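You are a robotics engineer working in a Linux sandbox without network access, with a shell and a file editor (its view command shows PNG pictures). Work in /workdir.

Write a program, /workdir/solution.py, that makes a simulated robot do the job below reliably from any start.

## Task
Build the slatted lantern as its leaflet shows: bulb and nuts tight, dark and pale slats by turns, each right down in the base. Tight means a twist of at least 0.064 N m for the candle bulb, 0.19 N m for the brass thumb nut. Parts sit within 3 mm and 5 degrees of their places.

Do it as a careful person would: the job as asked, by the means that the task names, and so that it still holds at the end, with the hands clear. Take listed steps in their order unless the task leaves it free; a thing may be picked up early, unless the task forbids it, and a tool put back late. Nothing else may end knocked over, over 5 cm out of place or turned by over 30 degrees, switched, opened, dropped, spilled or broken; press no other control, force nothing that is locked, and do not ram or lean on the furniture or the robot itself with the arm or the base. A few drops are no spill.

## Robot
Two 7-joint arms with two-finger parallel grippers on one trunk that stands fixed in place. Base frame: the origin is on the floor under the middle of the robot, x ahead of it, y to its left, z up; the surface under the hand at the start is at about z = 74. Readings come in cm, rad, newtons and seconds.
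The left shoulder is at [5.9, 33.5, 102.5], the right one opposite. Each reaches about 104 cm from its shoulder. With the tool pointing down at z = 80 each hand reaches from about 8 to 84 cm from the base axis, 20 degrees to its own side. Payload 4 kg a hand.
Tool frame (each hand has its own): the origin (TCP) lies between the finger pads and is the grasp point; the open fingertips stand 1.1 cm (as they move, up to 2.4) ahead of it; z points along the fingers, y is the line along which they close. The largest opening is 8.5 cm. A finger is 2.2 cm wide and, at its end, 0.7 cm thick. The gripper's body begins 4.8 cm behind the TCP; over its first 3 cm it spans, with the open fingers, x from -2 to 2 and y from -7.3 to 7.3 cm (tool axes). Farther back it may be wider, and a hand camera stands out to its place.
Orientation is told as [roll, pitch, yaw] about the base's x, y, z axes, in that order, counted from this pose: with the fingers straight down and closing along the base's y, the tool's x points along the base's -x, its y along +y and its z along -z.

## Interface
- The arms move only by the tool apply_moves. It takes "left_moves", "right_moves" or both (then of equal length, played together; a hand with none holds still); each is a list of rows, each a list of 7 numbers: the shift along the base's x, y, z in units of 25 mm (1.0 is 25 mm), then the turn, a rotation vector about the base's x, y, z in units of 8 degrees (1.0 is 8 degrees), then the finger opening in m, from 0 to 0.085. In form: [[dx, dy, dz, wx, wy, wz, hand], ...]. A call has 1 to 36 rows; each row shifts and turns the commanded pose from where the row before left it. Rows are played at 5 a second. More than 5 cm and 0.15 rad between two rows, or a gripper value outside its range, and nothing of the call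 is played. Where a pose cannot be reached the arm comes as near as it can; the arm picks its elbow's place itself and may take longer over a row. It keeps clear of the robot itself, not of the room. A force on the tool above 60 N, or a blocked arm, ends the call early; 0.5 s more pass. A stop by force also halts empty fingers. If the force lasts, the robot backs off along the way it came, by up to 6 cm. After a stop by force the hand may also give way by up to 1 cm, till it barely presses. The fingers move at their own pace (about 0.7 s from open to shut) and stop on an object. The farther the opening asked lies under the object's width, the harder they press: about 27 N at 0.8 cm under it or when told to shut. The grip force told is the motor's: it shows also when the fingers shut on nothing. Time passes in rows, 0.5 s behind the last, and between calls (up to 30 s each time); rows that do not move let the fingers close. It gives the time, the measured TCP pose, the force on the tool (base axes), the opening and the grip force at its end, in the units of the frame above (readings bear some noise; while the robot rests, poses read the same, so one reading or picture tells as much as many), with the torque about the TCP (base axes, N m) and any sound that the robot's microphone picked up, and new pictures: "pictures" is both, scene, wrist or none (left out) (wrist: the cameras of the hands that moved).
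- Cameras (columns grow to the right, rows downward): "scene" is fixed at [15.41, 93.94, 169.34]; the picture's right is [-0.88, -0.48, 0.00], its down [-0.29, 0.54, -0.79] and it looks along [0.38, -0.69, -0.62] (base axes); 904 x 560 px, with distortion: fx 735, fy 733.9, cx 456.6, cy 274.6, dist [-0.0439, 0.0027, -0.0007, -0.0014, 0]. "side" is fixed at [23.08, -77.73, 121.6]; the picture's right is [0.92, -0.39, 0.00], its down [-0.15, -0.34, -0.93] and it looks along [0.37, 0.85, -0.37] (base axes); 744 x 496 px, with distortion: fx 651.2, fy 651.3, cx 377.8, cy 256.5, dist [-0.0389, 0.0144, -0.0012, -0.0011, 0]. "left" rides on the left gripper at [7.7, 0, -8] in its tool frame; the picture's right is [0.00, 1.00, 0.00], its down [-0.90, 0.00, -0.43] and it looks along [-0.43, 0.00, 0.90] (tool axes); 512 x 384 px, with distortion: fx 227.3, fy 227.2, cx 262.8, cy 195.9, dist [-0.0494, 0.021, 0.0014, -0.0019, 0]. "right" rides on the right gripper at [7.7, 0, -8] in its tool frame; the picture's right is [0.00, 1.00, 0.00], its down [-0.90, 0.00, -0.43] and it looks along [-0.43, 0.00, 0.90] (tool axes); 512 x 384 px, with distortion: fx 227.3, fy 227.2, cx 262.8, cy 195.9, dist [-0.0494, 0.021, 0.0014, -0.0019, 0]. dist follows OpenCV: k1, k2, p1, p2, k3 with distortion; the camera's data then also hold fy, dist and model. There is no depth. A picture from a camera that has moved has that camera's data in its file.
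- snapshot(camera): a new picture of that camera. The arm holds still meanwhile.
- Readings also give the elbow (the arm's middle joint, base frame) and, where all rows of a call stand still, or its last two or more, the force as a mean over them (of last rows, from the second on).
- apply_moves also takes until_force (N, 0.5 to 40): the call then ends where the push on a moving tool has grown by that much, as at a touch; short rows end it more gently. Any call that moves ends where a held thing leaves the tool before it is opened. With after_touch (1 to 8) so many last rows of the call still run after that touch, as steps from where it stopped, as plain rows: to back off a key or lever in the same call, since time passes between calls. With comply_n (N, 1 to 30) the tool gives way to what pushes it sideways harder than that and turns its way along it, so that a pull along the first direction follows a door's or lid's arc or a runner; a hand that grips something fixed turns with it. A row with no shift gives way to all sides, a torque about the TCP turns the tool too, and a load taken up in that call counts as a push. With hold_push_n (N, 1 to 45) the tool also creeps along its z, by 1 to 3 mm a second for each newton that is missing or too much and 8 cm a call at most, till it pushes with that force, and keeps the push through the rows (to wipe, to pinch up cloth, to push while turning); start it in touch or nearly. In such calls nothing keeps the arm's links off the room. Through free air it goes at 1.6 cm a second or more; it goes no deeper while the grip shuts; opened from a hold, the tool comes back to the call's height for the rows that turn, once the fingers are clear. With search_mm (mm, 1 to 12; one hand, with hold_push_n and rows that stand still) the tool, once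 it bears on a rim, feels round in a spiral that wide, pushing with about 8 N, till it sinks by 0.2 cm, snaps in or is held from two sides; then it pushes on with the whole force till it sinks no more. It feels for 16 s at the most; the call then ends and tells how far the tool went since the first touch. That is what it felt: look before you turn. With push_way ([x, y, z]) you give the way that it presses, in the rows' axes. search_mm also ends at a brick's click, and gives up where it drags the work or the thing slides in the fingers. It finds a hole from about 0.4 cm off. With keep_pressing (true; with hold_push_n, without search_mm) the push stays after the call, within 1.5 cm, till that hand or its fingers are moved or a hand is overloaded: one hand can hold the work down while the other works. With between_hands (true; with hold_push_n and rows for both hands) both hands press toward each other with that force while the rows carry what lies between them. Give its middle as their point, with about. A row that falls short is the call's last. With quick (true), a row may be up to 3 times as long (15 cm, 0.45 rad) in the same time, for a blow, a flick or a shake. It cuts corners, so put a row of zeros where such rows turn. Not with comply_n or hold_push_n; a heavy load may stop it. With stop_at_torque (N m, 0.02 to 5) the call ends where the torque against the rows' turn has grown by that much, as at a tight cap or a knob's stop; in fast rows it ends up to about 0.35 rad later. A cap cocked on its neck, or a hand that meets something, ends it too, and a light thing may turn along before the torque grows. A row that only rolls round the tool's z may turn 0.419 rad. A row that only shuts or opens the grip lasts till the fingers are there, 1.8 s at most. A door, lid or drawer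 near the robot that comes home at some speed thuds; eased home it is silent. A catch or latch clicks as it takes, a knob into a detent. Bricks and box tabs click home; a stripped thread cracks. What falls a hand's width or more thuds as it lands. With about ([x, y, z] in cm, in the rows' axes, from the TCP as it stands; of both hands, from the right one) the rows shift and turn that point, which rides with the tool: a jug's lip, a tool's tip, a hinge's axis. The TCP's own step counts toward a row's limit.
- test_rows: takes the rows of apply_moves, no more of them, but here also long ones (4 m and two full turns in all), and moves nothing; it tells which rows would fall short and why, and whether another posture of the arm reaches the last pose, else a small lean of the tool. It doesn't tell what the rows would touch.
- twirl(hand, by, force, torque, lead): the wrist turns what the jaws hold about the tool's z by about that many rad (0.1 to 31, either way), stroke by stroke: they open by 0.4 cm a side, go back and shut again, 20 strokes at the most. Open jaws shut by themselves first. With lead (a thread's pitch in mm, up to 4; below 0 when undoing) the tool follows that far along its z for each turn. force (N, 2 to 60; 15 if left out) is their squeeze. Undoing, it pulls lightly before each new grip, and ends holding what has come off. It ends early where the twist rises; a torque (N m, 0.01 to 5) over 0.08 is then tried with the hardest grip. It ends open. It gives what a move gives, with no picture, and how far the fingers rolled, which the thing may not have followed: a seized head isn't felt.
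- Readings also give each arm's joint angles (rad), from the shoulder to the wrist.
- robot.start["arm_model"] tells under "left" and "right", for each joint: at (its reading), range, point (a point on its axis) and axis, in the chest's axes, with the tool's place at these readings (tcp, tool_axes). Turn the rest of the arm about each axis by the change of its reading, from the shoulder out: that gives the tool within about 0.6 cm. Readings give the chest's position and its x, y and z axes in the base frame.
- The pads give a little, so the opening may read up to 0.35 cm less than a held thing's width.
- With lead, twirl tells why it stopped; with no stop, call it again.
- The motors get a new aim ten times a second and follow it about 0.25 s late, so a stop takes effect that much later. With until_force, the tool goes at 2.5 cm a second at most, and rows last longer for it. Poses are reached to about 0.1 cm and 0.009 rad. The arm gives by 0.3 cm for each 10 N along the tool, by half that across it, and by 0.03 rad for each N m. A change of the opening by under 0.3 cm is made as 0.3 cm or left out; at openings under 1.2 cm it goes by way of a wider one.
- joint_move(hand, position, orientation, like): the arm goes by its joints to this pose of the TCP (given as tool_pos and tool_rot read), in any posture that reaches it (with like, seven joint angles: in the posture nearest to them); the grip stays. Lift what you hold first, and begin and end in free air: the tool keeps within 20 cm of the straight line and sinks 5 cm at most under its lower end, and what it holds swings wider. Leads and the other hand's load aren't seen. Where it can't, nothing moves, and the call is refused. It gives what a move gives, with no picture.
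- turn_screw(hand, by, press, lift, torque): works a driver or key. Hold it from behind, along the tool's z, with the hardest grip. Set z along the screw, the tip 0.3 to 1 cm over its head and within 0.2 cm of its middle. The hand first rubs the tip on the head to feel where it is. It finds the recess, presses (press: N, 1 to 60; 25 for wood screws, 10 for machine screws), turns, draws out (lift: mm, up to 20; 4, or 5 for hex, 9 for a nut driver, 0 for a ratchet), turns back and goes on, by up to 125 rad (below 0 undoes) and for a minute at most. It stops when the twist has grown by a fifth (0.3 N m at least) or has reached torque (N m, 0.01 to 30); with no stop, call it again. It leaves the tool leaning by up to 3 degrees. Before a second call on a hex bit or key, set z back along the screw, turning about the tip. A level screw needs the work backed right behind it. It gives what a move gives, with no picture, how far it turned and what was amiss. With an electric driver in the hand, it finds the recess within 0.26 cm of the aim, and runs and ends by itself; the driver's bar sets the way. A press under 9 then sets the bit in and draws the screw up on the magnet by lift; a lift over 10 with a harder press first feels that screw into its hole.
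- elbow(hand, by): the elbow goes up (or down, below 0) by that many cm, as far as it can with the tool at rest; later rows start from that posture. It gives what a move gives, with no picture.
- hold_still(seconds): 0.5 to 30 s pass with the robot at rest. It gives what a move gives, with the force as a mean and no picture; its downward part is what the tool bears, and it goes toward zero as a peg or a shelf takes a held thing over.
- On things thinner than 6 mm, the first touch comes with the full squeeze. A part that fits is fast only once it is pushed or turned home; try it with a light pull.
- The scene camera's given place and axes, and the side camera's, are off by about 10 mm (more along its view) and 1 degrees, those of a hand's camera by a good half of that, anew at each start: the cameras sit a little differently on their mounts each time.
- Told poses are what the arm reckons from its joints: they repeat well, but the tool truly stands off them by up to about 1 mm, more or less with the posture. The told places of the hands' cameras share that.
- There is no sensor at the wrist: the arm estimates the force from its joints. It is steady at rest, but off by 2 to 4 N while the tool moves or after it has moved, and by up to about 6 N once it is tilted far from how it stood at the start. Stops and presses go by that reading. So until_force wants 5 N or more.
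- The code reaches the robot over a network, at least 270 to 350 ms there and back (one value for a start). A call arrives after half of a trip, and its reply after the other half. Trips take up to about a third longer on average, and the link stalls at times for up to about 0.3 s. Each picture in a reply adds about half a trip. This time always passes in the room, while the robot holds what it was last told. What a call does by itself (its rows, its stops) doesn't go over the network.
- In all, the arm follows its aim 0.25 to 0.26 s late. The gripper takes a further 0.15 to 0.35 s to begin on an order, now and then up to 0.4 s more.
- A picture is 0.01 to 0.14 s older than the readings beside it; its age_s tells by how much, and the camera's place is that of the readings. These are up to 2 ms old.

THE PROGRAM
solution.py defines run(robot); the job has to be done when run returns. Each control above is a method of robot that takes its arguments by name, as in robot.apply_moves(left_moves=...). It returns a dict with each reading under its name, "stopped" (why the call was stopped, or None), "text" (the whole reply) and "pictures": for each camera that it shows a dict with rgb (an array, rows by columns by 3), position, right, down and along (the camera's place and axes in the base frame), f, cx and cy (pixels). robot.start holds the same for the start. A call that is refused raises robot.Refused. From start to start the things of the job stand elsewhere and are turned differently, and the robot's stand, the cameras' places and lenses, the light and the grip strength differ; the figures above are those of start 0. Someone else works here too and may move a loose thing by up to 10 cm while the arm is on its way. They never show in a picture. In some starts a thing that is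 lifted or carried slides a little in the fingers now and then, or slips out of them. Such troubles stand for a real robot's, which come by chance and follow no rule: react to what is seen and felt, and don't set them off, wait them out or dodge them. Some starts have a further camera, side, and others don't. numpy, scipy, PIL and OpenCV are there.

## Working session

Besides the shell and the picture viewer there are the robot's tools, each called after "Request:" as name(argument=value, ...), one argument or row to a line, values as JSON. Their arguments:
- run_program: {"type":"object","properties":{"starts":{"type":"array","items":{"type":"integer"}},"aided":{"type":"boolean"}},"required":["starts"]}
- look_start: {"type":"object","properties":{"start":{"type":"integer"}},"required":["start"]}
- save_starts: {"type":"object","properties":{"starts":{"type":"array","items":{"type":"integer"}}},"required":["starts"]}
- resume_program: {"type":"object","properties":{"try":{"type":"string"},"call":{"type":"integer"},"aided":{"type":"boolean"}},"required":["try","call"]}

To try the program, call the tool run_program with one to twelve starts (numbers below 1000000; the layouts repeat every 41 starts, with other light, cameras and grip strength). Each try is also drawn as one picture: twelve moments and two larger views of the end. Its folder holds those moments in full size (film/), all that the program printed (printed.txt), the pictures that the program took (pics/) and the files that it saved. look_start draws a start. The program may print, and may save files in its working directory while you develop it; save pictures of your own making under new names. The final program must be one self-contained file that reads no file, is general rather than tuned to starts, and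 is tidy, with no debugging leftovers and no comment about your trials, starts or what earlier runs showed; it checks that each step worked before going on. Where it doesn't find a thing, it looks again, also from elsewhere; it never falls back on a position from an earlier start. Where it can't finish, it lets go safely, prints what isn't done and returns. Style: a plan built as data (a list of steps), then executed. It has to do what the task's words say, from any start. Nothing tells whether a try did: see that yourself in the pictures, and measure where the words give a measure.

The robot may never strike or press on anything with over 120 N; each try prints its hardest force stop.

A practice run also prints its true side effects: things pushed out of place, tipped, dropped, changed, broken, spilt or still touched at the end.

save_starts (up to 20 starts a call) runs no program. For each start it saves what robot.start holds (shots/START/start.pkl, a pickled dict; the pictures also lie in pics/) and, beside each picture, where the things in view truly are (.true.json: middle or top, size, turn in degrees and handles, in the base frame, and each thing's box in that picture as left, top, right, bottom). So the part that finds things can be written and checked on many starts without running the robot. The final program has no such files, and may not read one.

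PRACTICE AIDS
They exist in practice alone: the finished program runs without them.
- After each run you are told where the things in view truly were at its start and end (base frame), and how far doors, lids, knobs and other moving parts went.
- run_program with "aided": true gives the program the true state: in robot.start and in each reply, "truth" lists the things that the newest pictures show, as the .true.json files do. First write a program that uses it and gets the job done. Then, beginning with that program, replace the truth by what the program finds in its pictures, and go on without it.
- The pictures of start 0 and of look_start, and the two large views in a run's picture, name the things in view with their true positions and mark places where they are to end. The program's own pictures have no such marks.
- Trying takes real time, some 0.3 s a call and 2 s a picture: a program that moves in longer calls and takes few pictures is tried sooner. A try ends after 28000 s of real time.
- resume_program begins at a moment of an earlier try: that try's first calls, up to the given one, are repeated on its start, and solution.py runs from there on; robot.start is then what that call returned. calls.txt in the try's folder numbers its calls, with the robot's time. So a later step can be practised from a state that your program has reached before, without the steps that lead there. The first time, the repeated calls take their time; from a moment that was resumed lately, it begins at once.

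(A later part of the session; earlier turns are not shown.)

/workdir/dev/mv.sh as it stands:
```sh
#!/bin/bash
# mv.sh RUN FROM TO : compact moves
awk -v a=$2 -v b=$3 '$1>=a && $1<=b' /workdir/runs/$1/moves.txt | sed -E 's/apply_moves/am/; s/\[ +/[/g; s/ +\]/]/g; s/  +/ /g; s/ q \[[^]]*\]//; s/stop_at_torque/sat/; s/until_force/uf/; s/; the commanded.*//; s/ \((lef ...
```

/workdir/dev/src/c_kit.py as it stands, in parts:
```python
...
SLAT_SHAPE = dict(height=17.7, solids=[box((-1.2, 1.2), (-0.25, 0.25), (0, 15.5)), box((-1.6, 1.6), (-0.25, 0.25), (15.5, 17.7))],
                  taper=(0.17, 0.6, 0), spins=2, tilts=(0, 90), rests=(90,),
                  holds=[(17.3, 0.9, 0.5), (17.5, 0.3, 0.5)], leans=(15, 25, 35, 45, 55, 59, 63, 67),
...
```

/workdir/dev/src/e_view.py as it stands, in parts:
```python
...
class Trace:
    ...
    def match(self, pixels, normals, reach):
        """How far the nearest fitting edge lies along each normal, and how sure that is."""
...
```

```bash
cd /workdir/dev; sed -i 's/taper=(0.17, 0.6, 0)/taper=(0.17, 0.3, 0)/' src/c_kit.py; ./lg 020_start121 22 23 | cut -c1-150 | sed 's/pale slat: //; s/merit.*| frame/| frame/' | head -90
```

```text
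STEP 22 call 744 t=1898.5 real 4605: pale slat into the far side
 pick 744 right [63.76 -31.18 93.7] yaw 1 lean 59 open 2.3 cost 2.51
 sight 747 r [65.35 -31.61 75.63] ax [-0.1 2.5] hd 0.0 moved [0.29 -0.06 0.] 1.3deg merit 0.79 seen 0.62
 sight 755 r [73.06 -7.36 95.29] ax [0.1 1.] hd 89.6 moved [0.07 -0.39 -0.03] 1.3deg merit 0.76 seen 0.84
 watch 756 [61.82 -4.66 105.65] yaw -15 lean 20
 sight 759 lr [72.83 -7.71 92.22] ax [0.5 0.4] hd 89.1 moved [-0.02 -0.09 -0.09] 0.9deg | frame off [0.05 0.01 0.] -0.
 steer 760 x1 miss [0.02 -0.01 0.04] ax [0.12 -0.03] tool [72.99 -8.36 110.47] yaw 91 lean 60
 sight 762 lr [72.95 -7.25 92.4] ax [0.4 -0.6] hd 89.0 moved [0.01 0.01 0.05] 0.8deg | frame off [0.04 0. -0.] -0.7
 steer 764 x2 miss [0.03 -0.03 -0.02] ax [0.21 0.15] tool [73.01 -8.25 110.37] yaw 92 lean 59
 lower 765 short 14.69 miss [0.15 -0.] f [-1.9 0.2 2.2] op 0.47 TOUCH
 sight 767 lr [72.93 -7.29 90.89] ax [0.3 -0.2] hd 89.8 moved [-0.06 -0.11 -0.01] 0.4deg | frame off [0.04 -0. -0.] -0
 steer 770 x3 miss [-0.02 0.01 0.09] ax [0.52 -0.26] tool [73.12 -8.35 109.65] yaw 92 lean 60
 lower 771 short 14.70 miss [0.05 -0.07] f [-1.1 -0.6 4.8] op 0.47 TOUCH
 sight 773 lr [72.92 -7.29 91.] ax [0.8 -0.6] hd 90.2 moved [0.03 -0.04 0.08] 0.3deg | frame off [0.04 -0.01 -0.] -0.7
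 steer 775 x2 miss [0.04 0.01 -0.05] ax [-0.17 0.05] tool [73.04 -8.29 109.54] yaw 91 lean 60
 lower 776 short 14.53 miss [0.15 -0.05] f [-1.7 -1. -2.] op 0.47 TOUCH
 sight 778 lr [72.94 -7.34 90.79] ax [0.3 0.] hd 89.4 moved [-0.05 -0.11 0.05] 0.3deg | frame off [0.04 -0. -0.] -0.7
 steer 780 x2 miss [-0.04 -0.03 0.03] ax [-0.35 0.03] tool [72.72 -8.3 109.35] yaw 92 lean 60
 lower 781 short 14.75 miss [-0.02 0.08] f [-0.8 -0.3 1.8] op 0.47 TOUCH
 sight 783 lr [72.96 -7.3 90.86] ax [-0.4 0.1] hd 89.4 moved [0.14 -0.21 -0.1] 0.9deg | frame off [0.05 -0.01 -0.] -0.
 steer 786 x3 miss [-0.01 -0.03 -0.03] ax [0.25 -0.21] tool [73.03 -8.26 109.45] yaw 92 lean 61
 lower 787 short 14.70 miss [0.14 0.05] f [-1.7 -0.9 2.9] op 0.47 TOUCH
 sight 789 lr [72.94 -7.28 90.93] ax [0.6 -0.3] hd 89.9 moved [-0.03 -0.15 0.02] 0.6deg | frame off [0.04 -0.01 -0.] -
 steer 791 x2 miss [-0.01 -0.04 -0.01] ax [0.33 0.06] tool [72.98 -8.45 109.51] yaw 92 lean 62
 lower 792 short 14.67 miss [0.14 -0.08] f [-1.9 -2.4 3.2] op 0.5 TOUCH
 sight 794 lr [72.94 -7.37 90.88] ax [0.4 -0.2] hd 89.7 moved [-0.04 -0.11 -0.01] 0.4deg | frame off [0.04 -0.01 -0.] 
 steer 796 x2 miss [-0. 0.05 -0.07] ax [0.01 0.27] tool [72.93 -8.17 109.4] yaw 92 lean 62
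 lower 797 short 14.62 miss [0.04 0.13] f [-0.3 -0.7 3.1] op 0.47 TOUCH
 sight 799 lr [72.94 -7.32 90.82] ax [0.2 0.5] hd 89.5 moved [0.07 -0.27 -0.01] 0.9deg | frame off [0.05 -0.01 0.] -0.
 lower 800 short 14.58 miss [0.23 -0.16] f [-1.8 -1. 2.5] op 0.5 TOUCH
 sight 802 lr [72.94 -7.31 90.81] ax [0.4 0.6] hd 89.1 moved [-0.13 0.03 0.02] 0.4deg | frame off [0.05 -0.01 -0.] -0.
 lower 803 short 12.67 miss [-0.01 -0.29] f [-4. -0.2 -5.3] op 0.5 TOUCH
 sight 805 lr [72.91 -7.33 89.1] ax [0.5 0.6] hd 89.2 moved [0.08 0.14 0.21] 0.6deg | frame off [0.04 0. -0.] -0.4
pale slat into the far side: the pale slat does not go into its place
 RECOVER 805
 sight 810 r [72.87 -7.12 95.31] ax [0.3 -0.6] hd 89.7 moved [-0.03 0.06 0.] 0.3deg merit 0.75 seen 0.80
 watch 811 [61.79 -4.29 105.55] yaw -15 lean 20
 sight 814 lr [72.77 -7.01 92.39] ax [0.4 -0.9] hd 90.3 moved [-0. 0.05 0.08] 0.4deg | frame off [0.04 0.01 -0.] -0.2
 steer 815 x1 miss [-0.01 -0. -0.01] ax [0.15 0.22] tool [72.92 -8.05 110.] yaw 92 lean 61
 lower 816 short 15.31 miss [0.08 -0.02] f [0.6 -0.9 3.7] op 0.47 TOUCH
 sight 818 lr [72.94 -7.24 91.52] ax [0.2 0.3] hd 89.6 moved [0.02 -0.03 -0.01] 0.3deg | frame off [0.04 0.01 -0.] -0.
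 steer 821 x3 miss [0.03 0.01 0.03] ax [0.01 -0.11] tool [72.95 -8.16 109.84] yaw 92 lean 62
 lower 822 short 15.27 miss [0.09 0.03] f [-0.2 -0.7 1.6] op 0.47 TOUCH
 sight 824 lr [72.95 -7.26 91.48] ax [0.2 0.1] hd 89.2 moved [0.02 -0.1 -0.] 0.4deg | frame off [0.04 0. -0.] -0.2
 steer 825 x1 miss [-0.03 0.01 0.1] ax [-0.05 0.2] tool [72.99 -8.06 109.88] yaw 93 lean 62
 lower 826 short 15.31 miss [0.2 0.12] f [-2.1 -2.3 3.1] op 0.5 TOUCH
 sight 828 lr [72.93 -7.22 91.51] ax [0.7 0.1] hd 90.2 moved [-0.11 -0.16 -0.01] 0.6deg | frame off [0.04 0.01 -0.] -0
 steer 831 x3 miss [0.01 -0.02 0.02] ax [-0.03 -0.37] tool [72.75 -8.19 109.82] yaw 92 lean 63
 lower 832 short 15.27 miss [-0.05 -0.02] f [-0.7 -2.4 4.2] op 0.47 TOUCH
 sight 834 lr [72.95 -7.21 91.49] ax [-0.4 -0.3] hd 89.6 moved [0.16 -0. 0.] 0.6deg | frame off [0.04 0.01 0.] -0.0
 steer 836 x2 miss [-0.02 0.01 -0.03] ax [-0.06 0.09] tool [72.82 -7.84 109.76] yaw 92 lean 62
 lower 837 short 1.90 miss [0.03 0.15] f [-0.9 -0.9 4.4] op 0.47 TOUCH
 sight 839 lr [72.95 -7.72 78.09] ax [0.2 2.2] hd 89.5 moved [0.08 -0.68 -0.02] 2.2deg | frame off [0.04 0.01 0.] 0.1
 lower 841 short 1.77 miss [0.13 -0.18] f [-3.4 -1.9 2.6] op 0.5 TOUCH
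 sight 843 lr [72.65 -7.82 77.94] ax [1.1 2.5] hd 90.1 moved [-0.33 -0.45 -0.03] 1.8deg | frame off [0.05 -0. 0.] 0.2
 lower 845 short 1.70 miss [-0.2 -0.45] f [-5.6 -2.7 3.3] op 0.5 TOUCH
 sight 847 lr [72.65 -7.95 77.91] ax [1.7 3.2] hd 90.2 moved [0.02 -0.3 0.] 0.9deg | frame off [0.11 -0. 0.01] 0.3
 lower 849 short 1.60 miss [-0.03 -0.45] f [-6.9 -1.9 1.1] op 0.5 TOUCH
 sight 851 lr [72.78 -8.01 77.82] ax [1.8 3.3] hd 90.7 moved [-0.02 -0.37 0.01] 1.1deg | frame off [0.06 -0.01 0.01] 0
 steer 856 x5 miss [-0. -0.07 0.12] ax [0.22 0.48] tool [72.9 -8. 96.27] yaw 93 lean 67
 lower 857 short 1.55 miss [-0.07 -0.02] f [-3.1 -4.1 2.1] op 0.5 TOUCH
 sight 859 lr [72.56 -7.58 77.75] ax [1.4 1.6] hd 89.9 moved [-0.21 -0.37 -0.01] 1.4deg | frame off [0.04 0.01 0.] 0.3
 steer 864 x5 miss [0.1 -0.08 0.16] ax [-0.54 0.37] tool [72.73 -7.92 96.23] yaw 94 lean 69
pale slat into the far side: the pale slat does not go into its place
 RECOVER 864
 sight 869 r [73.4 -8.13 95.2] ax [-1.5 3.] hd 89.4 moved [0.54 -0.84 -0.04] 3.2deg merit 0.68 seen 0.68
 sight 871 r [72.81 -7.19 95.44] ax [0. 0.4] hd 90.1 moved [0.02 -0.06 -0.01] 0.5deg merit 0.67 seen 0.71
 watch 872 [61.77 -4.14 105.71] yaw -15 lean 20
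 sight 875 lr [72.87 -7.08 92.22] ax [0.1 -0.2] hd 90.2 moved [0.06 0.13 0.03] 0.5deg | frame off [0.03 0.01 0.] 0.5
 steer 877 x2 miss [-0.02 0.04 -0.12] ax [0.04 0.08] tool [72.7 -7.81 109.93] yaw 92 lean 71
 lower 878 short 1.97 miss [0.1 0.15] f [-0.1 -1.7 5.6] op 0.5 TOUCH
 sight 880 lr [72.93 -7.73 78.17] ax [0. 2.3] hd 89.6 moved [-0.01 -0.68 -0.02] 2.1deg | frame off [0.03 0. 0.01] 0.5
 steer 885 x5 miss [0.11 -0.03 0.02] ax [-0.64 1.06] tool [72.6 -7.61 96.53] yaw 93 lean 73
 lower 886 short 2.46 miss [0.34 0.14] f [1. -3.3 3.3] op 0.5 TOUCH
 sight 888 lr [73.38 -8.2 78.42] ax [-1.7 4.8] hd 89.1 moved [0.2 -1.16 -0.25] 4.5deg | frame off [0.03 -0. 0.01] 0.5
 lower 890 short 1.67 miss [0.79 -0.84] f [-2.4 -1.7 2.3] op 0.47 TOUCH
 sight 892 lr [73.52 -8.17 77.8] ax [-2.1 4.2] hd 88.7 moved [-0.12 -0.14 -0.08] 0.4deg | frame off [0.03 -0.01 0.] 0.
 steer 897 x5 miss [-0.11 -0.03 0.02] ax [0.78 -0.06] tool [72.95 -8.1 96.48] yaw 92 lean 78
 lower 898 short 1.42 miss [0.03 0.27] f [-2.2 -4.1 3.9] op 0.5 TOUCH
 sight 900 lr [72.96 -7.66 77.62] ax [0.5 2.] hd 89.8 moved [0.08 -0.74 -0.02] 2.3deg | frame off [0.04 0.01 0.01] 0.6
 lower 902 short 1.30 miss [0.32 -0.26] f [-3.5 -3.2 3.] op 0.5 TOUCH
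 sight 904 lr [73.2 -7.97 77.49] ax [-0.3 3.] hd 88.7 moved [0.03 -0.51 -0.03] 1.8deg | frame off [0.05 -0.01 0.01] 0.
 steer 909 x5 miss [0.07 -0.05 0.19] ax [-0.54 -0.1] tool [72.49 -8.24 96.34] yaw 93 lean 83
 lower 910 short 1.84 miss [0.45 0.12] f [0.2 0.4 0.1] op 0.5 TOUCH
 sight 912 lr [73.49 -7.01 78.24] ax [-1.9 -0.8] hd 89.1 moved [0.2 0.06 0.19] 0.7deg | frame off [0.05 0.01 0.] 0.4
 lower 914 short 0.63 miss [0.66 0.4] f [-5.1 -3.1 7.] op 0.5 TOUCH
 sight 916 lr [73.51 -7.14 76.82] ax [-1.3 -0.4] hd 89.4 moved [0.01 -0.35 -0.02] 0.9deg | frame off [0.05 0.01 0.01] 
 sight 920 lr [72.91 -7.03 75.79] ax [0. -0.4] hd 90.0 moved [0.07 0.16 -0.42] 0.6deg | frame off [0.04 0.01 0.] 0.3
pale slat into the far side: the pale slat is not seen in its place
 RECOVER 920
```

```bash
cd /workdir/dev; ./lg 021_start85 10 11 | cut -c1-170 | head -70
```

```text
STEP 10 call 275 t=651.5 real 1153: nut onto the far left rod
 pick 275 left [53.38 24.05 77.88] yaw 15 lean 15 open 4.2 cost 0.24
 sight 277 l nut: [53.91 24.23 75.15] ax [0. 0.] hd 0.0 moved [0.12 0.06 0.] 0.0deg merit 0.79 seen 1.00
 sight 279 l nut: [54.09 24.31 75.16] ax [0.1 0.] hd 0.0 moved [0.17 0.09 0.01] 0.1deg merit 0.75 seen 1.00
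 sight 285 l nut: [72.86 6.83 95.12] ax [0.3 0.2] hd 0.2 moved [0. 0.01 0.06] 0.5deg merit 0.77 seen 1.00
 watch 287 [68.94 -7.98 105.68] yaw 75 lean 35
 sight 290 lr nut: [72.67 6.84 92.9] ax [1.5 0.6] hd 0.3 moved [-0.1 -0.02 -0.1] 1.3deg merit 0.74 seen 1.16 | top frame off [0.07 -0.02 0.02] -0.3
 steer 292 x2 miss [-0.04 0. -0.05] ax [0.48 0.61] tool [72.29 6.8 95.59] yaw 0 lean 16
 lower 293 short 0.41 miss [-0.05 0.] f [-0.6 1. 1.5] op 2.52 TOUCH
 sight 295 lr nut: [72.85 6.76 92.5] ax [-0.1 0.8] hd 0.1 moved [0.1 -0.03 0.08] 0.7deg merit 0.75 seen 1.18 | top frame off [0.05 -0.04 0.02] -0.3
 steer 296 x1 miss [-0.05 -0.04 0.08] ax [-0.23 0.77] tool [72.17 6.79 95.64] yaw 0 lean 16
 lower 297 short 0.29 miss [-0.02 -0.11] f [-1.7 0.5 6.2] op 2.4 
 sight 299 lr nut: [73.04 6.69 92.4] ax [-10.6 0.5] hd 0.1 moved [0.26 0.01 0.1] 10.0deg merit 0.28 seen 1.23 | top frame off [0.03 -0.04 0.01] -0.3
 lower 301 short -0.33 miss [-0.59 -0.74] f [-0.5 0. -0.3] op 2.36 
 sight 303 lr nut: [72.15 6.04 91.63] ax [-12.9 0.4] hd -0.0 moved [-0.05 -0.01 -0.04] 2.1deg merit 0.17 seen 1.23 | top frame off [0.04 -0. 0.01] -0.3
 sight 307 lr nut: [72.67 6.9 91.84] ax [-0.1 0.1] hd -0.1 moved [-0.12 0.11 -0.17] 0.2deg merit 0.09 seen 1.65 | top frame off [0.09 -0.01 0.02] -0.3
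nut onto the far left rod: the nut is not seen in its place
 RECOVER 307
 survey lantern [66.99 0.99 77.55] ax [0. 0.] hd -0.0
 pick 334 left [57.98 14.27 77.88] yaw -15 lean 15 open 4.2 cost 0.27
 sight 336 l nut: [58.52 14.16 75.15] ax [0. 0.] hd 0.0 moved [0.13 -0. 0.] 0.0deg merit 0.78 seen 1.00
 sight 338 l nut: [58.71 14.15 75.16] ax [0.1 -0.] hd 0.0 moved [0.18 -0.01 0.01] 0.1deg merit 0.75 seen 1.00
 sight 344 l nut: [72.84 6.75 95.08] ax [-0.1 0.1] hd -0.3 moved [0.09 -0.03 0.17] 0.2deg merit 0.76 seen 1.00
 watch 346 [68.82 -7.78 105.75] yaw 75 lean 34
 sight 349 lr nut: [72.69 6.78 93.01] ax [1.6 0.1] hd 0.3 moved [-0.16 0.01 -0.21] 2.0deg merit 0.71 seen 1.16 | top frame off [0.05 -0.01 0.02] -0.3
 steer 350 x1 miss [-0.05 -0.01 0.16] ax [0.15 0.33] tool [72.27 6.81 95.76] yaw 0 lean 17
 lower 351 short 0.98 miss [0.03 -0.03] f [-0.9 -0.3 -0.7] op 2.56 TOUCH
 sight 353 lr nut: [72.79 6.77 93.03] ax [2.1 0.1] hd 0.4 moved [-0.03 0.01 0.04] 2.2deg merit 0.72 seen 1.13 | top frame off [0.05 -0.02 0.02] -0.3
 steer 354 x1 miss [-0.01 -0.01 0.18] ax [0.31 -0.02] tool [72.25 6.78 95.72] yaw 0 lean 19
 lower 355 short 1.04 miss [0.11 0.04] f [-0.3 0.8 -0.4] op 2.56 TOUCH
 sight 357 lr nut: [73.02 6.79 93.22] ax [0.1 0.2] hd 0.4 moved [0.12 -0.04 0.17] 0.3deg merit 0.60 seen 1.15 | top frame off [0.02 -0.03 0.01] -0.3
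 lower 359 short 0.49 miss [0.11 -0.44] f [-3.3 1.6 7.7] op 2.56 
 sight 361 lr nut: [72.8 6.41 92.45] ax [1.4 -0.7] hd 0.6 moved [-0.11 0.07 -0.05] 1.9deg merit 0.67 seen 1.18 | top frame off [-0.06 -0.01 0.01] -0.5
 steer 366 x5 miss [0.09 -0.01 0.01] ax [0.52 -0.81] tool [72.37 6.72 95.4] yaw 0 lean 21
 lower 367 short 0.45 miss [0.18 -0.04] f [-2.5 1.4 6.7] op 2.56 
 sight 369 lr nut: [72.93 6.71 92.43] ax [0.6 -0.5] hd 0.5 moved [-0.05 -0.03 -0.02] 0.8deg merit 0.52 seen 1.18 | top frame off [-0.05 -0. 0.02] -0.5
 lower 371 short -0.25 miss [0. -0.08] f [0.1 1.2 6.4] op 2.36 
 sight 373 lr nut: [72.92 6.71 92.47] ax [0.8 -0.1] hd 2.7 moved [0.13 0. 0.71] 0.4deg merit 0.18 seen 1.11 | top frame off [-0.05 -0.03 -0.] -0.2
 steer 378 x5 miss [-0.03 -0.17 0.01] ax [1.61 -0.21] tool [71.94 6.56 94.72] yaw 3 lean 20
 lower 379 short 0.48 miss [0.08 0.1] f [0.7 2. 2.3] op 2.36 
 sight 381 lr nut: [72.91 6.85 92.41] ax [1.1 0.4] hd 3.1 moved [0.03 -0.04 -0.07] 0.2deg merit 0.20 seen 1.11 | top frame off [-0.06 0.02 0.] 0.2
 lower 383 short 0.34 miss [-0.01 0.1] f [-3.3 0.8 15.3] op 2.36 
 sight 385 lr nut: [72.77 6.9 92.22] ax [1.7 0.4] hd 4.9 moved [-0.02 0.02 -0.13] 1.5deg merit 0.24 seen 1.10 | top frame off [-0.06 0.01 0.01] 0.3
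nut onto the far left rod: the left arm stopped: the arm fell short
 RECOVER 389
nut onto the far left rod: there is no place to set the nut down
 RECOVER 393
 SOUND 395 heard: thud
nut onto the far left rod: there is no place to set the nut down
 RECOVER 396
nut onto the far left rod: there is no place to set the nut down
 RECOVER 399
nut onto the far left rod: there is no place to set the nut down
 RECOVER 402
nut onto the far left rod: there is no place to set the nut down
 RECOVER 405
nut onto the far left rod: there is no place to set the nut down
STEP 11 call 408 t=904.5 real 1880: let go
```

```bash
cd /workdir/dev; W=230 ./mv.sh 021_start85 290 303 | grep -v snap; W=200 ./mv.sh 021_start85 349 396 | grep -v snap
```

```text
291 t=688.5 am l 1 [72.39 6.72 95.73] yaw 0 lean 15 f [-0.7 0.2 -1.8] tq [0.0 -0.07 0.21] op 2.52 sq 22.7 
292 t=689.6 am l 1 [72.29 6.8 95.59] yaw 0 lean 16 f [-0.7 0.0 -1.7] tq [0.05 -0.1 0.08] op 2.52 sq 22.9 
293 t=691.7 am l 6 {'uf': 8} [72.28 6.8 95.2] yaw 0 lean 16 f [-0.6 1.0 1.5] tq [0.02 0.1 0.16] op 2.52 sq 21.7 stopped in row 6: the force on the tool changed by as much as was asked
296 t=693.9 am l 1 [72.17 6.79 95.64] yaw 0 lean 16 f [-0.2 -0.2 -1.3] tq [0.06 0.0 0.05] op 2.52 sq 22.7 
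297 t=695.9 am l 6 {'uf': 11} [72.19 6.72 95.] yaw 0 lean 17 f [-1.7 0.5 6.2] tq [-0.05 0.1 0.12] op 2.4 sq 18.7 
300 t=703.0 am l 2 {'hold_push_n': 10 'search_mm': 4 'push_way': [0 0 -1]} [71.34 6.08 94.27] yaw -0 lean 17 f [-0.6 -0.2 0.2] tq [0.01 0.03 0.11] op 2.36 sq 23.6 the left tool went since the first touch: [-0.85 -0.67 -0.74] | sto
301 t=703.9 am l 1 {'uf': 11} [71.34 6.08 94.27] yaw -0 lean 17 f [-0.5 0.0 -0.3] tq [0.03 0.06 0.1] op 2.36 sq 23.2 
350 t=798.6 am l 1 [72.27 6.81 95.76] yaw 0 lean 17 f [-0.8 0.5 3.6] tq [0.0 0.04 0.08] op 2.56 sq 22.9 
351 t=800.5 am l 7 {'uf': 8} [72.34 6.78 95.72] yaw 0 lean 17 f [-0.9 -0.3 -0.7] tq [-0.06 0.08 0.06] op 2.56 sq 22.7 stopped in row 6: the force on the tool changed by as much as was asked
354 t=802.8 am l 1 [72.25 6.78 95.72] yaw 0 lean 19 f [-0.9 0.9 1.0] tq [-0.15 0.05 -0.03] op 2.56 sq 22.5 
355 t=805.0 am l 7 {'uf': 11} [72.34 6.84 95.72] yaw 1 lean 19 f [-0.3 0.8 -0.4] tq [-0.11 0.1 -0.08] op 2.56 sq 22.7 stopped in row 7: the force on the tool changed by as much as was asked
358 t=811.9 am l 2 {'hold_push_n': 10 'search_mm': 4 'push_way': [0 0 -1]} [72.15 6.42 95.08] yaw 0 lean 19 f [-0.7 0.5 0.0] tq [0.1 0.01 -0.06] op 2.56 sq 22.9 the left tool went since the first touc
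359 t=813.7 am l 5 {'uf': 11} [72.21 6.36 94.99] yaw 0 lean 20 f [-3.3 1.6 7.7] tq [0.16 -0.02 -0.05] op 2.56 sq 22.2 
362 t=815.9 am l 1 [72.24 6.5 94.98] yaw 0 lean 20 f [-1.4 -1.9 4.0] tq [-0.06 0.01 -0.12] op 2.56 sq 22.0 
363 t=816.9 am l 1 [72.31 7.01 95.01] yaw 0 lean 21 f [0.1 -0.4 0.1] tq [0.03 0.17 -0.03] op 2.56 sq 22.3 
364 t=817.9 am l 1 [72.22 6.7 95.4] yaw 0 lean 21 f [0.6 0.6 -2.0] tq [0.01 0.23 -0.11] op 2.56 sq 22.2 
365 t=818.9 am l 1 [72.37 6.71 95.38] yaw 0 lean 21 f [1.0 0.5 -1.5] tq [-0.01 0.23 -0.13] op 2.56 sq 22.6 
366 t=819.9 am l 1 [72.37 6.72 95.4] yaw 0 lean 21 f [0.8 0.4 -1.6] tq [0.03 0.22 -0.11] op 2.56 sq 21.3 
367 t=821.8 am l 6 {'uf': 11} [72.31 6.69 94.98] yaw 0 lean 21 f [-2.5 1.4 6.7] tq [-0.02 0.15 0.02] op 2.56 sq 22.3 
370 t=840.0 am l 2 {'hold_push_n': 10 'search_mm': 4 'push_way': [0 0 -1]} [72.19 6.66 94.31] yaw 3 lean 21 f [0.1 1.0 6.3] tq [-0.08 0.13 -0.05] op 2.36 sq 23.3 the left tool went since the first tou
371 t=841.2 am l 2 {'uf': 11} [72.19 6.66 94.31] yaw 3 lean 21 f [0.1 1.2 6.4] tq [-0.1 0.15 -0.05] op 2.36 sq 23.3 
374 t=843.5 am l 1 [72.15 6.71 94.31] yaw 3 lean 21 f [4.4 -1.3 2.4] tq [-0.02 0.07 -0.06] op 2.36 sq 22.8 
375 t=844.5 am l 1 [71.97 6.8 94.33] yaw 3 lean 21 f [4.6 -0.8 -1.8] tq [-0.01 -0.16 -0.05] op 2.36 sq 23.3 
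376 t=845.5 am l 1 [71.83 6.81 94.44] yaw 3 lean 21 f [2.2 0.2 -4.9] tq [-0.09 -0.2 -0.1] op 2.36 sq 23.0 
377 t=846.5 am l 1 [71.73 6.62 94.66] yaw 2 lean 21 f [-0.6 0.5 -7.4] tq [0.01 -0.01 -0.14] op 2.36 sq 23.1 
378 t=847.5 am l 1 [71.94 6.56 94.72] yaw 3 lean 20 f [-2.6 -0.9 -8.7] tq [0.06 0.24 -0.14] op 2.36 sq 23.4 
379 t=849.5 am l 6 {'uf': 11} [72.15 6.85 94.33] yaw 3 lean 21 f [0.7 2.0 2.3] tq [0.02 0.12 -0.04] op 2.36 sq 22.5 
382 t=868.0 am l 2 {'hold_push_n': 10 'search_mm': 4 'push_way': [0 0 -1]} [71.99 6.86 94.26] yaw 5 lean 22 f [-0.5 -1.4 7.2] tq [0.01 0.11 0.0] op 2.36 sq 22.8 the left tool went since the first touc
383 t=869.6 am l 4 {'uf': 11} [72. 6.86 94.25] yaw 5 lean 22 f [-3.3 0.8 15.3] tq [0.07 0.25 -0.04] op 2.36 sq 23.4 
386 t=871.8 am l 1 [71.98 6.86 94.25] yaw 5 lean 23 f [-1.3 -0.5 9.3] tq [-0.02 0.36 0.04] op 2.36 sq 23.0 
387 t=872.8 am l 1 [71.98 6.86 94.25] yaw 5 lean 23 f [1.4 -2.6 2.0] tq [-0.05 0.23 0.04] op 2.36 sq 22.9 
388 t=873.8 am l 1 [71.98 6.87 94.26] yaw 5 lean 23 f [3.3 -3.4 -4.6] tq [-0.11 0.14 0.03] op 2.36 sq 23.1 
389 t=874.8 am l 1 [71.83 6.87 94.41] yaw 5 lean 22 f [-0.2 -2.8 -8.8] tq [-0.13 0.18 -0.03] op 2.36 sq 22.8 
390 t=876.0 am l 2 [71.91 7.26 98.01] yaw 5 lean 22 f [-0.1 0.9 -8.6] tq [0.26 -0.01 -0.07] op 2.36 sq 23.1 
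391 t=877.1 am r 1 [68.82 -7.74 107.72] yaw 75 lean 34 f [3.7 -0.2 -2.6] tq [0.28 0.49 0.45] op 8.48 sq 0.0 
392 t=881.8 am r 19 [56.61 -26.39 105.27] yaw -154 lean 17 f [0.1 2.0 -1.3] tq [-0.25 0.22 0.04] op 8.48 sq 0.1 
393 t=886.3 am r 18 [45.16 -44. 102.88] yaw -30 lean 0 f [0.8 1.4 -2.7] tq [-0.24 0.26 0.2] op 8.48 sq 0.0 
394 t=887.6 am l 1 [71.99 7.15 100.99] yaw 5 lean 23 f [-1.0 -0.6 -0.4] tq [0.15 0.04 -0.03] op 2.36 sq 22.9 
395 t=888.6 am r 1 [45.15 -44.03 104.94] yaw -30 lean 0 f [0.5 0.6 -1.7] tq [-0.09 0.19 -0.01] op 8.48 sq 0.0 heard: thud
396 t=889.6 am r 1 [44.99 -43.91 102.97] yaw -30 lean 0 f [1.6 0.8 -0.8] tq [-0.21 0.28 0.14] op 8.48 sq 0.1 
```

```bash
cd /workdir/dev; cat t59.py; python t59.py 2>&1 | tail -90
```

```text
import re,glob,collections,sys,numpy as np
np.set_printoptions(precision=2,suppress=True)
def vec(s): return np.array([float(x) for x in s.split()])
for f in sorted(glob.glob('/workdir/runs/0[12]*/log.txt')):
    run=f.split('/')[-2]
    if int(run[:3])<15: continue
    txt=open(f).read(); m=re.search(r'lantern \[(.*?)\] ax .*? hd (\S+)',txt)
    if not m: continue
    lan=vec(m[1]); hd=np.radians(float(m[2]))
    mv={}
    for l in open(f.replace('log.txt','moves.txt')):
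        m=re.match(r'(\d+) t=.*? yaw (\S+) lean (\d+)',l)
        if m: mv[int(m[1])]=(float(m[2]),int(m[3]),'search_mm' in l)
    for blk in txt.split('\nSTEP ')[1:]:
        title=blk.split('\n')[0].split(': ')[1]
        if not title.startswith('nut onto'): continue
        w=np.array([1 if 'far' in title else -1,1 if 'left' in title else -1])*5.8
        seat=lan[:2]+np.array([[np.cos(hd),-np.sin(hd)],[np.sin(hd),np.cos(hd)]])@w; lines=blk.split('\n'); out=[]
        for i,l in enumerate(lines):
            m=re.match(r'\s+lower (\d+) short (\S+) miss \[(.*?)\] f \[(.*?)\] op (\S+)',l)
            if m and 'sight' in lines[i+1]:
                p=vec(re.search(r'nut: \[(.*?)\]',lines[i+1])[1])
                if p[2]<90: continue
                yaw,lean,_=mv[int(m[1])]; a=np.radians(yaw); R=np.array([[np.cos(a),np.sin(a)],[-np.sin(a),np.cos(a)]])
                sh=p[2]-lan[2]-14.46
                out.append(f"{'S' if mv.get(int(m[1])-1,(0,0,0))[2] else ''}{sh:.2f} aim{R@vec(m[3])} saw{R@(p[:2]-seat)}")
                info=f'y{yaw:.0f} l{lean} op{m[5]}'
        if out: print(run[-6:],title[13:-4],info,' | '.join(out[:3]))
tart13 far left y30 l7 op2.39 0.22 aim[ 0.03 -0.1 ] saw[ 0.06 -0.08] | 0.26 aim[-0.04 -0.  ] saw[-0.06 -0.03]
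tart12 far left y16 l16 op2.37 0.29 aim[ 0.01 -0.01] saw[ 0.03 -0.05] | 0.33 aim[ 0.03 -0.1 ] saw[-0.01 -0.06] | S0.05 aim[ 0.05 -0.13] saw[0.06 0.  ]
tart12 far right y-0 l20 op2.37 0.43 aim[0.04 0.02] saw[-0.02 -0.01] | 0.07 aim[-0.13 -0.02] saw[-0.09 -0.04]
tart12 near left y30 l0 op2.5 0.06 aim[ 0.05 -0.02] saw[0.07 0.05]
tart12 near right y15 l30 op2.37 0.40 aim[-0.03  0.02] saw[ 0.07 -0.09] | 0.06 aim[ 0.04 -0.  ] saw[-0.03  0.1 ]
tart13 far left y30 l15 op2.36 0.07 aim[-0.01 -0.08] saw[-0.01 -0.06]
tart13 far right y15 l20 op2.36 0.07 aim[-0.02 -0.  ] saw[-0.01  0.  ]
tart13 near left y30 l0 op2.36 0.11 aim[-0.01 -0.02] saw[0.02 0.01]
tart13 near right y15 l30 op2.49 0.09 aim[ 0.07 -0.02] saw[ 0.   -0.03]
tart15 far left y-0 l15 op2.56 0.09 aim[0.02 0.01] saw[-0.02 -0.02]
tart15 far right y-120 l20 op2.36 0.14 aim[-0.07  0.03] saw[-0.07  0.06]
tart15 near left y15 l28 op2.36 0.07 aim[ 0.02 -0.01] saw[0.02 0.01]
tart15 near right y15 l15 op2.36 -0.01 aim[ 0.1  -0.04] saw[ 0.13 -0.05]
start9 far left y0 l15 op2.56 0.10 aim[0.03 0.06] saw[ 0.01 -0.02]
start9 far right y-15 l20 op2.56 0.06 aim[ 0.01 -0.02] saw[ 0.03 -0.06]
start9 near left y30 l0 op2.56 0.08 aim[0. 0.] saw[0.03 0.01]
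start9 near right y-15 l16 op2.35 0.15 aim[-0.1   0.02] saw[-0.13  0.02]
art121 far left y0 l30 op2.52 0.06 aim[0.01 0.01] saw[0.03 0.01]
art121 far right y-14 l29 op2.38 0.39 aim[0.02 0.04] saw[0.02 0.06] | 0.38 aim[0.   0.02] saw[0.01 0.04] | S0.01 aim[0.22 0.06] saw[0.23 0.  ]
art121 near left y-30 l1 op2.38 0.12 aim[-0.07  0.09] saw[-0.04  0.09]
art121 near right y-15 l10 op2.38 0.04 aim[0.04 0.01] saw[-0.03  0.04]
tart84 far left y15 l15 op2.39 0.10 aim[0.03 0.02] saw[ 0.02 -0.03]
tart84 far right y0 l30 op2.37 0.06 aim[ 0.03 -0.1 ] saw[ 0.04 -0.09]
tart84 near left y15 l10 op2.44 0.09 aim[0.05 0.02] saw[0.06 0.09]
tart88 far left y-0 l17 op2.41 0.13 aim[ 0.   -0.02] saw[-0.07  0.01]
tart88 far right y-15 l20 op2.48 0.08 aim[0.03 0.02] saw[-0.04 -0.06]
tart88 near left y30 l5 op2.37 0.15 aim[ 0.07 -0.03] saw[0.05 0.02]
tart88 near right y-14 l11 op2.37 0.50 aim[-0.03 -0.05] saw[-0.01 -0.02] | 0.16 aim[-0.07 -0.04] saw[-0.1  -0.02]
tart97 far left y0 l15 op2.55 0.10 aim[-0.07  0.03] saw[-0.04 -0.04]
tart97 far right y-120 l17 op2.35 0.13 aim[0.02 0.08] saw[0.05 0.02]
tart97 near left y15 l26 op2.35 0.07 aim[0.11 0.11] saw[0.06 0.05]
art125 far left y16 l17 op2.37 0.31 aim[-0.05  0.02] saw[0.   0.04] | 0.37 aim[ 0.13 -0.  ] saw[0.13 0.04] | S0.15 aim[0.66 0.21] saw[0.61 0.17]
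art125 far right y1 l27 op2.37 0.24 aim[-0.01  0.08] saw[0.09 0.08] | 0.23 aim[-0.02  0.02] saw[-0.03  0.  ] | S-0.09 aim[ 0.4  -0.03] saw[ 0.4  -0.01]
art125 near left y15 l6 op2.37 0.34 aim[ 0.04 -0.02] saw[ 0.04 -0.05] | 0.09 aim[-0.01  0.01] saw[-0.02  0.01]
art125 near right y15 l13 op2.37 0.38 aim[0.   0.04] saw[-0.02  0.04] | 0.39 aim[-0.05  0.02] saw[0.02 0.  ] | S0.09 aim[ 0.1  -0.25] saw[ 0.05 -0.1 ]
art138 far left y0 l15 op2.55 0.12 aim[-0.01  0.01] saw[-0.01 -0.01]
art138 far right y0 l34 op2.37 0.37 aim[-0.01  0.  ] saw[0.03 0.03] | 0.09 aim[ 0.01 -0.01] saw[ 0.02 -0.01]
art138 near left y-0 l10 op2.37 0.11 aim[0.   0.06] saw[0.05 0.03]
tart83 far left y0 l15 op2.56 0.08 aim[0.05 0.01] saw[0.1  0.04]
tart83 far right y-15 l20 op2.36 0.06 aim[ 0.08 -0.13] saw[ 0.02 -0.19]
tart83 near left y30 l2 op2.44 0.21 aim[0.02 0.05] saw[0.04 0.06] | 0.17 aim[0.05 0.01] saw[0.04 0.02]
tart83 near right y-30 l2 op2.36 0.46 aim[ 0.04 -0.05] saw[ 0.12 -0.03] | 0.12 aim[0.01 0.02] saw[-0.03  0.01]
tart85 far left y5 l22 op2.36 0.49 aim[-0.05  0.  ] saw[ 0.06 -0.03] | 0.39 aim[-0.02 -0.11] saw[ 0.25 -0.1 ] | S-0.38 aim[-0.59 -0.74] saw[-0.64 -0.75]
```

```bash
cd /workdir/dev; cat > t62.py <<'EOF'
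# vertical force read after upward moves
import re,glob,numpy as np,collections
D=collections.defaultdict(list)
for f in sorted(glob.glob('/workdir/runs/0[12]*/moves.txt')):
    run=f.split('/')[-2]
    if int(run[:3])<16: continue
    last={}
    for l in open(f):
        m=re.match(r'(\d+) t=\S+ apply_moves (\w) (\d+) (\{.*?\})? ?\[(.*?)\] yaw (\S+) lean (\d+) f \[(.*?)\]',l)
        if not m: continue
        p=np.array([float(x) for x in m[5].split()]); fz=float(m[8].split(',')[2]); q=last.get(m[2]); last[m[2]]=p
        if q is not None and p[2]-q[2]>0.4 and np.hypot(*(p-q)[:2])<0.5 and 58<p[0]<76:
            D[int(m[7])//20*20].append((fz,run[-7:],m[1]))
for k in sorted(D):
    v=sorted(D[k]); a=np.array([x[0] for x in v]); print(k,len(a),np.percentile(a,[1,5,25,50,75,95]).round(1),v[:8])
EOF
python t62.py
```

```text
0 310 [-3.7 -2.7 -1.6 -0.8 -0.2  0.7] [(-4.2, 'start22', '74'), (-3.8, 'start22', '56'), (-3.7, 'start22', '69'), (-3.7, 'start23', '253'), (-3.5, 'start15', '826'), (-3.5, 'start21', '249'), (-3.4, 'start12', '820'), (-3.3, '_start9', '211')]
20 271 [-4.  -2.8 -1.6 -0.8  0.   1. ] [(-8.6, 'start85', '390'), (-4.5, 'start12', '1169'), (-4.3, 'start13', '1127'), (-3.9, 'start12', '1026'), (-3.9, 'start13', '1186'), (-3.7, 'start12', '1088'), (-3.1, 'start12', '1149'), (-3.1, 'start17', '220')]
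40 21 [-3.6 -3.4 -1.4 -0.3  0.3  1.6] [(-3.6, 'start13', '1015'), (-3.4, 'start83', '700'), (-3.2, 'start13', '990'), (-2.7, 'start12', '985'), (-1.8, 'start83', '680'), (-1.4, 'start88', '564'), (-0.9, 'tart121', '212'), (-0.9, 'tart125', '750')]
60 53 [-6.1 -3.8 -1.4 -0.3  1.1  2. ] [(-6.2, 'start13', '1036'), (-6.0, 'tart121', '861'), (-5.2, 'start83', '801'), (-2.8, 'start13', '1048'), (-2.5, 'start13', '1024'), (-2.4, '_start9', '1376'), (-2.3, 'start12', '1097'), (-2.2, 'start13', '928')]
80 2 [0.5 0.6 1.  1.4 1.8 2.2] [(0.5, 'tart121', '918'), (2.3, 'tart121', '922')]
```

```bash
cd /workdir/dev; cat t56.py; cat t57.py; cat stub.py; cat sub.py
```

```text
# stub run from the state of a real run: nut steps only
exec(open('stub.py').read().split("if __name__=='__main__':\n    for run")[0])
import subprocess
for run in sys.argv[1:]:
    s=int(run.split('start')[1]); r=Fake(pickle.load(open(f'/workdir/shots/0/start.pkl','rb'))); cell=Cell(r); r.bind(cell); b=cell.bench=bench_of('013_start43'); cell.surveys=2
    lan,parts=pickle.load(open(f'cache/{run}.pkl','rb')); b=cell.bench=bench_of(run)
    plan=make_plan()
    for st in plan[1:10]:
        if st.action is mount:
            p=b.loose(st.seat.kind)[0]; p.place=p.seat=st.seat.goal(b)
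    for k in (10,12,14,16):
        b0=[(p,p.place,p.seat) for p in b.parts]
        odd=max(b.loose(NUT),key=lambda p:tilt(p.place)); others=[p for p in b.loose(NUT) if p is not odd]
        for p,j in zip(others,[j for j in (10,12,14,16) if j!=k]): p.place=p.seat=plan[j].seat.goal(b)
        print(run,plan[k].title,odd.place[:3,3],tilt(odd.place)/DEG); t0=time.time()
        try: mount(cell,plan[k].seat)
        except Trouble as e: print('  TROUBLE',e)
        print('  cpu',time.time()-t0)
        for p,pl,se in b0: p.place,p.seat=pl,se
exec(open('stub.py').read().split("if __name__=='__main__':\n    for run")[0])
run='013_start43'
r=Fake(pickle.load(open(f'/workdir/shots/0/start.pkl','rb'))); cell=Cell(r); r.bind(cell); b=cell.bench=bench_of(run); cell.surveys=2
plan=make_plan()
for st in plan[1:10]:
    if st.action is mount:
        p=b.loose(st.seat.kind)[0]; p.place=p.seat=st.seat.goal(b)
odd=max(b.loose(NUT),key=lambda p:tilt(p.place)); others=[p for p in b.loose(NUT) if p is not odd]
for p,j in zip(others,(10,12,14)): p.place=p.seat=plan[j].seat.goal(b)
print(free_spots(b,odd)); seat=plan[16].seat
poses=list(resting_poses(NUT,b.floor,(90,))); print(len(poses))
up=next(resting_poses(NUT,b.floor,(0,)))
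for spot in [*free_spots(b,odd),(54,20,0),(54,6,0),(60,22,0)]:
    for yaw in range(0,360,45):
        odd.place=shifted(turned(poses[0],yaw*DEG*Z,(0,0,0)),spot); t0=time.time()
        tr=best_transfer(cell.arms,b,[odd],seat.goal(b),seat.gate,grips(NUT))
        u=best_transfer(cell.arms,b,[odd],shifted(up,spot),1.5,makeshift_grips(NUT))
        f=lambda tr: tr and f'{tr.arm.side} {desc(tr.pick)} held {desc(inverse(tr.held.offset))} {tr.cost:.1f}'
        print(spot,odd.place[:2,2].round(1),f(tr),'|',f(u),'%.1f'%(time.time()-t0),flush=True)
# kinematic dry run of the plan on saved surveys
exec(open("off.py").read())
import types,copy
class Refused(Exception): pass
class Fake:
    Refused=Refused
    def __init__(s,start):
        s.start=start; s.t=0; s.calls=0; s.pics=0; s.strokes=0
    def bind(s,cell):
        s.cell=cell; s.T={a.side:a.tool.copy() for a in cell.arms}; s.op={a.side:8.5 for a in cell.arms}; s.sq={a.side:0 for a in cell.arms}; s.q={a.side:a.joints[6] for a in cell.arms}
    def reply(s,stopped=None,text=''):
        r={'stopped':stopped,'text':text,'time':s.t,'fingers rolled':0.1}; s.calls+=1; s.t+=0.85
        for a in s.cell.arms:
            T=s.T[a.side]; j=np.zeros(7); j[6]=min(s.q[a.side],3.05)
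            for k,v in dict(tool_pos=T[:3,3],tool_rot=Rotation.from_matrix(T[:3,:3]@DOWN).as_euler('xyz'),contact_force=[0,0,0],torque=[0,0,0],opening=s.op[a.side],finger_force=s.sq[a.side],elbow=a.elbow_for(T)).items(): r[f'{a.side}_{k}']=v
            r[f'{a.side}_joint angles']=j
        return r
    def apply_moves(s,left_moves=None,right_moves=None,**o):
        for a,rows in zip(s.cell.arms,(left_moves,right_moves)):
            if rows is None: continue
            assert 1<=len(rows)<=36
            for r in rows:
                T=s.T[a.side]; d=np.array(r[:3])*2.5; w=np.array(r[3:6])*8*DEG
                rolls=length(d)<0.01 and length(np.cross(w,T[:3,2]))<1e-4
                assert length(d)<=5.001 and length(w)<=(0.45 if 'quick' in o else 0.1501),(d,w)
                T=s.T[a.side]=pose(T[:3,3]+d,turn(w)@T[:3,:3]); s.t+=max(0.2,length(w)/1.1,length(d)/2.5 if 'until_force' in o else 0)/(2 if left_moves and right_moves else 1)
                s.q[a.side]+=wrap(a.wrist_joints(T)[1]-s.q[a.side])
                if a.stretch(T)>73.3 or not -3.1<s.q[a.side]<3.55: print('   !! reach',a.side,desc(T),round(a.stretch(T),1),round(s.q[a.side],2))
                g=r[6]*100
                if length(d)+length(w)==0 and g<s.op[a.side]-0.3 and not s.sq[a.side]: s.op[a.side]=g+SQUEEZE if g>0 else 0.5; s.sq[a.side]=20; s.t+=1
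                elif not s.sq[a.side] or g>s.op[a.side]: s.op[a.side]=g; s.sq[a.side]=0
                b=s.cell.other(a)
                if s.cell.bench and not MEET[0] and rb(a,[T],b,s.T[b.side])<0.5: print('   !! arms close',a.side,desc(T),desc(s.T[b.side]))
        if 'quick' in o and (left_moves or right_moves)[0][6]<0.024:
            s.strokes+=sum(length(np.array(r[3:6]))*8*DEG for r in (left_moves or right_moves))
            s.op['left' if left_moves else 'right']=2.4
            if s.strokes>36: s.strokes=0; return s.reply('torque')
        return s.reply()
    def hold_still(s,seconds): s.t+=seconds; return s.reply()
    def twirl(s,hand,**o): s.t+=90; s.sq[hand]=0; s.op[hand]=4.3; return s.reply('x','torque asked for')
rb=room_between
def sight(self,part,arms,*a,**k):
    self.robot.pics+=len(arms); self.robot.t+=0.5*len(arms)
    if self.carrier() and part is self.carrier().held.part and len(arms)>1 and VERB: print('      sight',[desc(a.tool) for a in arms])
    return types.SimpleNamespace(merit=lambda:0.8,seen=1,is_there=lambda:True)
Cell.sight=sight
is_tight=lambda *a:True
VERB=False
KINDS.update({k.name:k for k in (NUT,RACK,HOLDER,BASE)})
def bench_of(run):
    tb=truth_bench(truth_of_run(run)); lan,parts=pickle.load(open(f'cache/{run}.pkl','rb'))
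    b=Bench(lan[2,3]-2.4,lan,tb.mat.at(pose((0,0,lan[2,3]-77.6)))); (near,right,_),(far,left,_)=b.mat.extent()
    b.surroundings=[box((near - 4.5, far + 30), (right - 3, left + 3), (0, b.floor - MAT_THICKNESS)),bar((far + 3.3, 0, b.floor - 1.5), (far + 18.3, 0, b.floor + 26), 1, 70)]
    for n,p in parts:
        k=KINDS[n]
        if k in KIT: b.parts.append(Part(k,p)); b.stands+=[s.at(p) for s in k.stand]
        else: b.fixtures.append(Part(k,p,seat=p))
    return b
_pick=pick
def pick(cell,tr):
    print('    pick',tr.arm.side,desc(tr.pick),'held',desc(inverse(tr.held.offset)),'open',tr.opening,'cost %.2f'%tr.cost); _pick(cell,tr)
_ins=insert
def insert(cell,arm,seat):
    _ins(cell,arm,seat); print('    put ',desc(arm.tool),'| watch',desc(cell.other(arm).tool))
    arm.held.part.place=seat.goal(cell.bench)
MEET=[0]
_ho=hand_over
def hand_over(cell,choice,interim):
    MEET[0]=1; t=time.time(); r=_ho(cell,choice,interim); MEET[0]=0; print('    handover',r,len(choice),'cpu %.1f'%(time.time()-t)); return r
_bh=best_handover
def best_handover(g,t,b,c):
    r=_bh(g,t,b,c)
    if r: print('    meet',g.side,desc(r[0]),'| take',desc(r[1]),'| grip',desc(inverse(r[2].offset)),r[2].width)
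    return r
_bs=best_stroke
def best_stroke(*a):
    arm,st=_bs(*a); print('    stroke',arm and arm.side,len(st)-1,st and desc(st[0])); return arm,st
_bsh=best_shove
def best_shove(arms,b,part):
    t=time.time(); arm,op,path=_bsh(arms,b,part) or (None,None,None); print('cpu',time.time()-t); print('    shove',arm and (arm.side,desc(path[0]),(path[-1]-path[0])[:3,3]))
    if arm: d=(path[-1]-path[0])[:3,3]; part.after=shifted(part.place,d-1.3*unit(d))
    return arm and (arm,op,path)
def survey(self,hints=()):
    for p in self.bench.parts:
        if hasattr(p,'after'): p.place=p.after; del p.after
    for a in self.arms: a.set_grip(8.5)
Cell.survey=survey
def dry(run,skip_bulb=False,only=None):
    s=int(run.split('start')[1]); r=Fake(pickle.load(open(f'/workdir/shots/{s%41%40}/start.pkl','rb'))); cell=Cell(r); r.bind(cell); cell.bench=bench_of(run); cell.surveys=2
    if skip_bulb: cell.bench.all(BULB)[0].place=cell.bench.all(HOLDER)[0].place@pose(.3*Z)
    print('=====',run,cell.bench.lantern[:3,3])
    for st in make_plan()[1:only]:
        t0=time.time(); t1=r.t; print(' ',st.title)
        try: st.action(cell,st.seat)
        except Trouble as e: print('  TROUBLE',e); return
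        print(f'      cpu {time.time()-t0:.1f} sim {r.t-t1:.0f}',flush=True)
    print('TOTAL',round(r.t),r.calls,r.pics)
if __name__=='__main__':
    for run in RUNS:
        if run.split('start')[1] in sys.argv[1:]: dry(run,'skip' in sys.argv,4 if 'bulb' in sys.argv else None)
def sub(f,a,b):
    f='/workdir/dev/'+f; s=open(f).read(); assert s.count(a)==1,(f,a,s.count(a)); open(f,'w').write(s.replace(a,b))
def cut(f,a,b,new):
    f='/workdir/dev/'+f; s=open(f).read(); i=s.index(a); j=s.index(b,i+1) if b else len(s); open(f,'w').write(s[:i]+new+s[j:])
```

```bash
cd /workdir/dev; grep -n "no free way\|fell short" ../runs/02[01]*/log.txt | cut -c1-200; grep -n -B12 -A3 "no free way" ../runs/021*/log.txt | cut -c1-220 | head -60
```

```text
../runs/021_start125/log.txt:193:nut onto the near left rod: the right arm stopped: the arm fell short
../runs/021_start125/log.txt:196:nut onto the near left rod: the right arm stopped: the arm fell short
../runs/021_start125/log.txt:263:nut onto the near right rod: the left arm stopped: the arm fell short
../runs/021_start138/log.txt:422:hands clear: there is no free way for the left hand
../runs/021_start83/log.txt:51:collar over the socket: the left arm stopped: the arm fell short
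../runs/021_start83/log.txt:194:nut onto the near left rod: the right arm stopped: the arm fell short
../runs/021_start83/log.txt:197:nut onto the near left rod: the right arm stopped: the arm fell short
../runs/021_start83/log.txt:200:nut onto the near left rod: the right arm stopped: the arm fell short
../runs/021_start83/log.txt:203:nut onto the near left rod: the right arm stopped: the arm fell short
../runs/021_start85/log.txt:185:nut onto the far left rod: the left arm stopped: the arm fell short
../runs/021_start85/log.txt:210:let go: the left arm stopped: the arm fell short
../runs/021_start85/log.txt:212:let go: the left arm stopped: the arm fell short
../runs/021_start85/log.txt:214:let go: the left arm stopped: the arm fell short
../runs/021_start138/log.txt-410-    lower 986 short 0.20 miss [ 0.08 -0.1 ] f [0.3 1.2 0.7] op 2.37 TOUCH
../runs/021_start138/log.txt-411-    sight 988 lr thumb nut: [63.06 16.92 76.73] ax [2.6 3.9] tilt 175.3 hd -135.1 moved [ 0.05  0.08 -0.18] 3.8deg merit 0.40 agr 0.51 seen 1.85 cpu 0.3 | top frame off [0.   0.01 0.  ] 0
../runs/021_start138/log.txt-412-    pick 990 left [63.44 17.21 77.83] yaw 41 lean 11 held [-0.56  0.   -1.05] yaw 0 lean 165 open 4.2 cost 0.10
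../runs/021_start138/log.txt-413-    sight 992 l thumb nut: [63.02 16.86 76.73] ax [2.6 3.9] tilt 175.3 hd -135.1 moved [-0.04 -0.05 -0.  ] 0.0deg merit 0.75 agr 0.75 seen 1.00 cpu 0.1
../runs/021_start138/log.txt-414-    sight 994 l thumb nut: [63.02 16.85 76.74] ax [2.6 3.9] tilt 175.3 hd -135.1 moved [-0.   -0.01  0.  ] 0.1deg merit 0.61 agr 0.61 seen 1.00 cpu 0.1
../runs/021_start138/log.txt-415-    sight 1000 l thumb nut: [62.99 16.9  96.72] ax [ 0.  -0.9] tilt 179.1 hd -135.1 moved [ 0.01 -0.03  0.05] 0.7deg merit 0.65 agr 0.65 seen 1.00 cpu 0.1
../runs/021_start138/log.txt-416-    watch 1000 [53.18 14.23 86.76] yaw 15 lean 35 cpu 0.1
../runs/021_start138/log.txt-417-nut onto the near right rod: the thumb nut slipped out of the left hand
../runs/021_start138/log.txt-418-  RECOVER 1001
../runs/021_start138/log.txt-419-nut onto the near right rod: the left arm stopped: stopped in row 1 (left hand): the held thing left the tool; the commanded pose is now the measured one
../runs/021_start138/log.txt-420-STEP 17 call 1002 t=2868.6 real 5211: let go
../runs/021_start138/log.txt-421-STEP 18 call 1002 t=2868.6 real 5211: hands clear
../runs/021_start138/log.txt:422:hands clear: there is no free way for the left hand
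../runs/021_start138/log.txt-423-  RECOVER 1002
../runs/021_start138/log.txt-424-    survey cpu 2 lantern [66.94  0.93 77.52] ax [0. 0.] tilt 0.0 hd -0.0
../runs/021_start138/log.txt-425-      dark slat [ 64.9  -36.71  75.55] ax [-0.   2.6] tilt 2.6 hd -0.0 0.76
```

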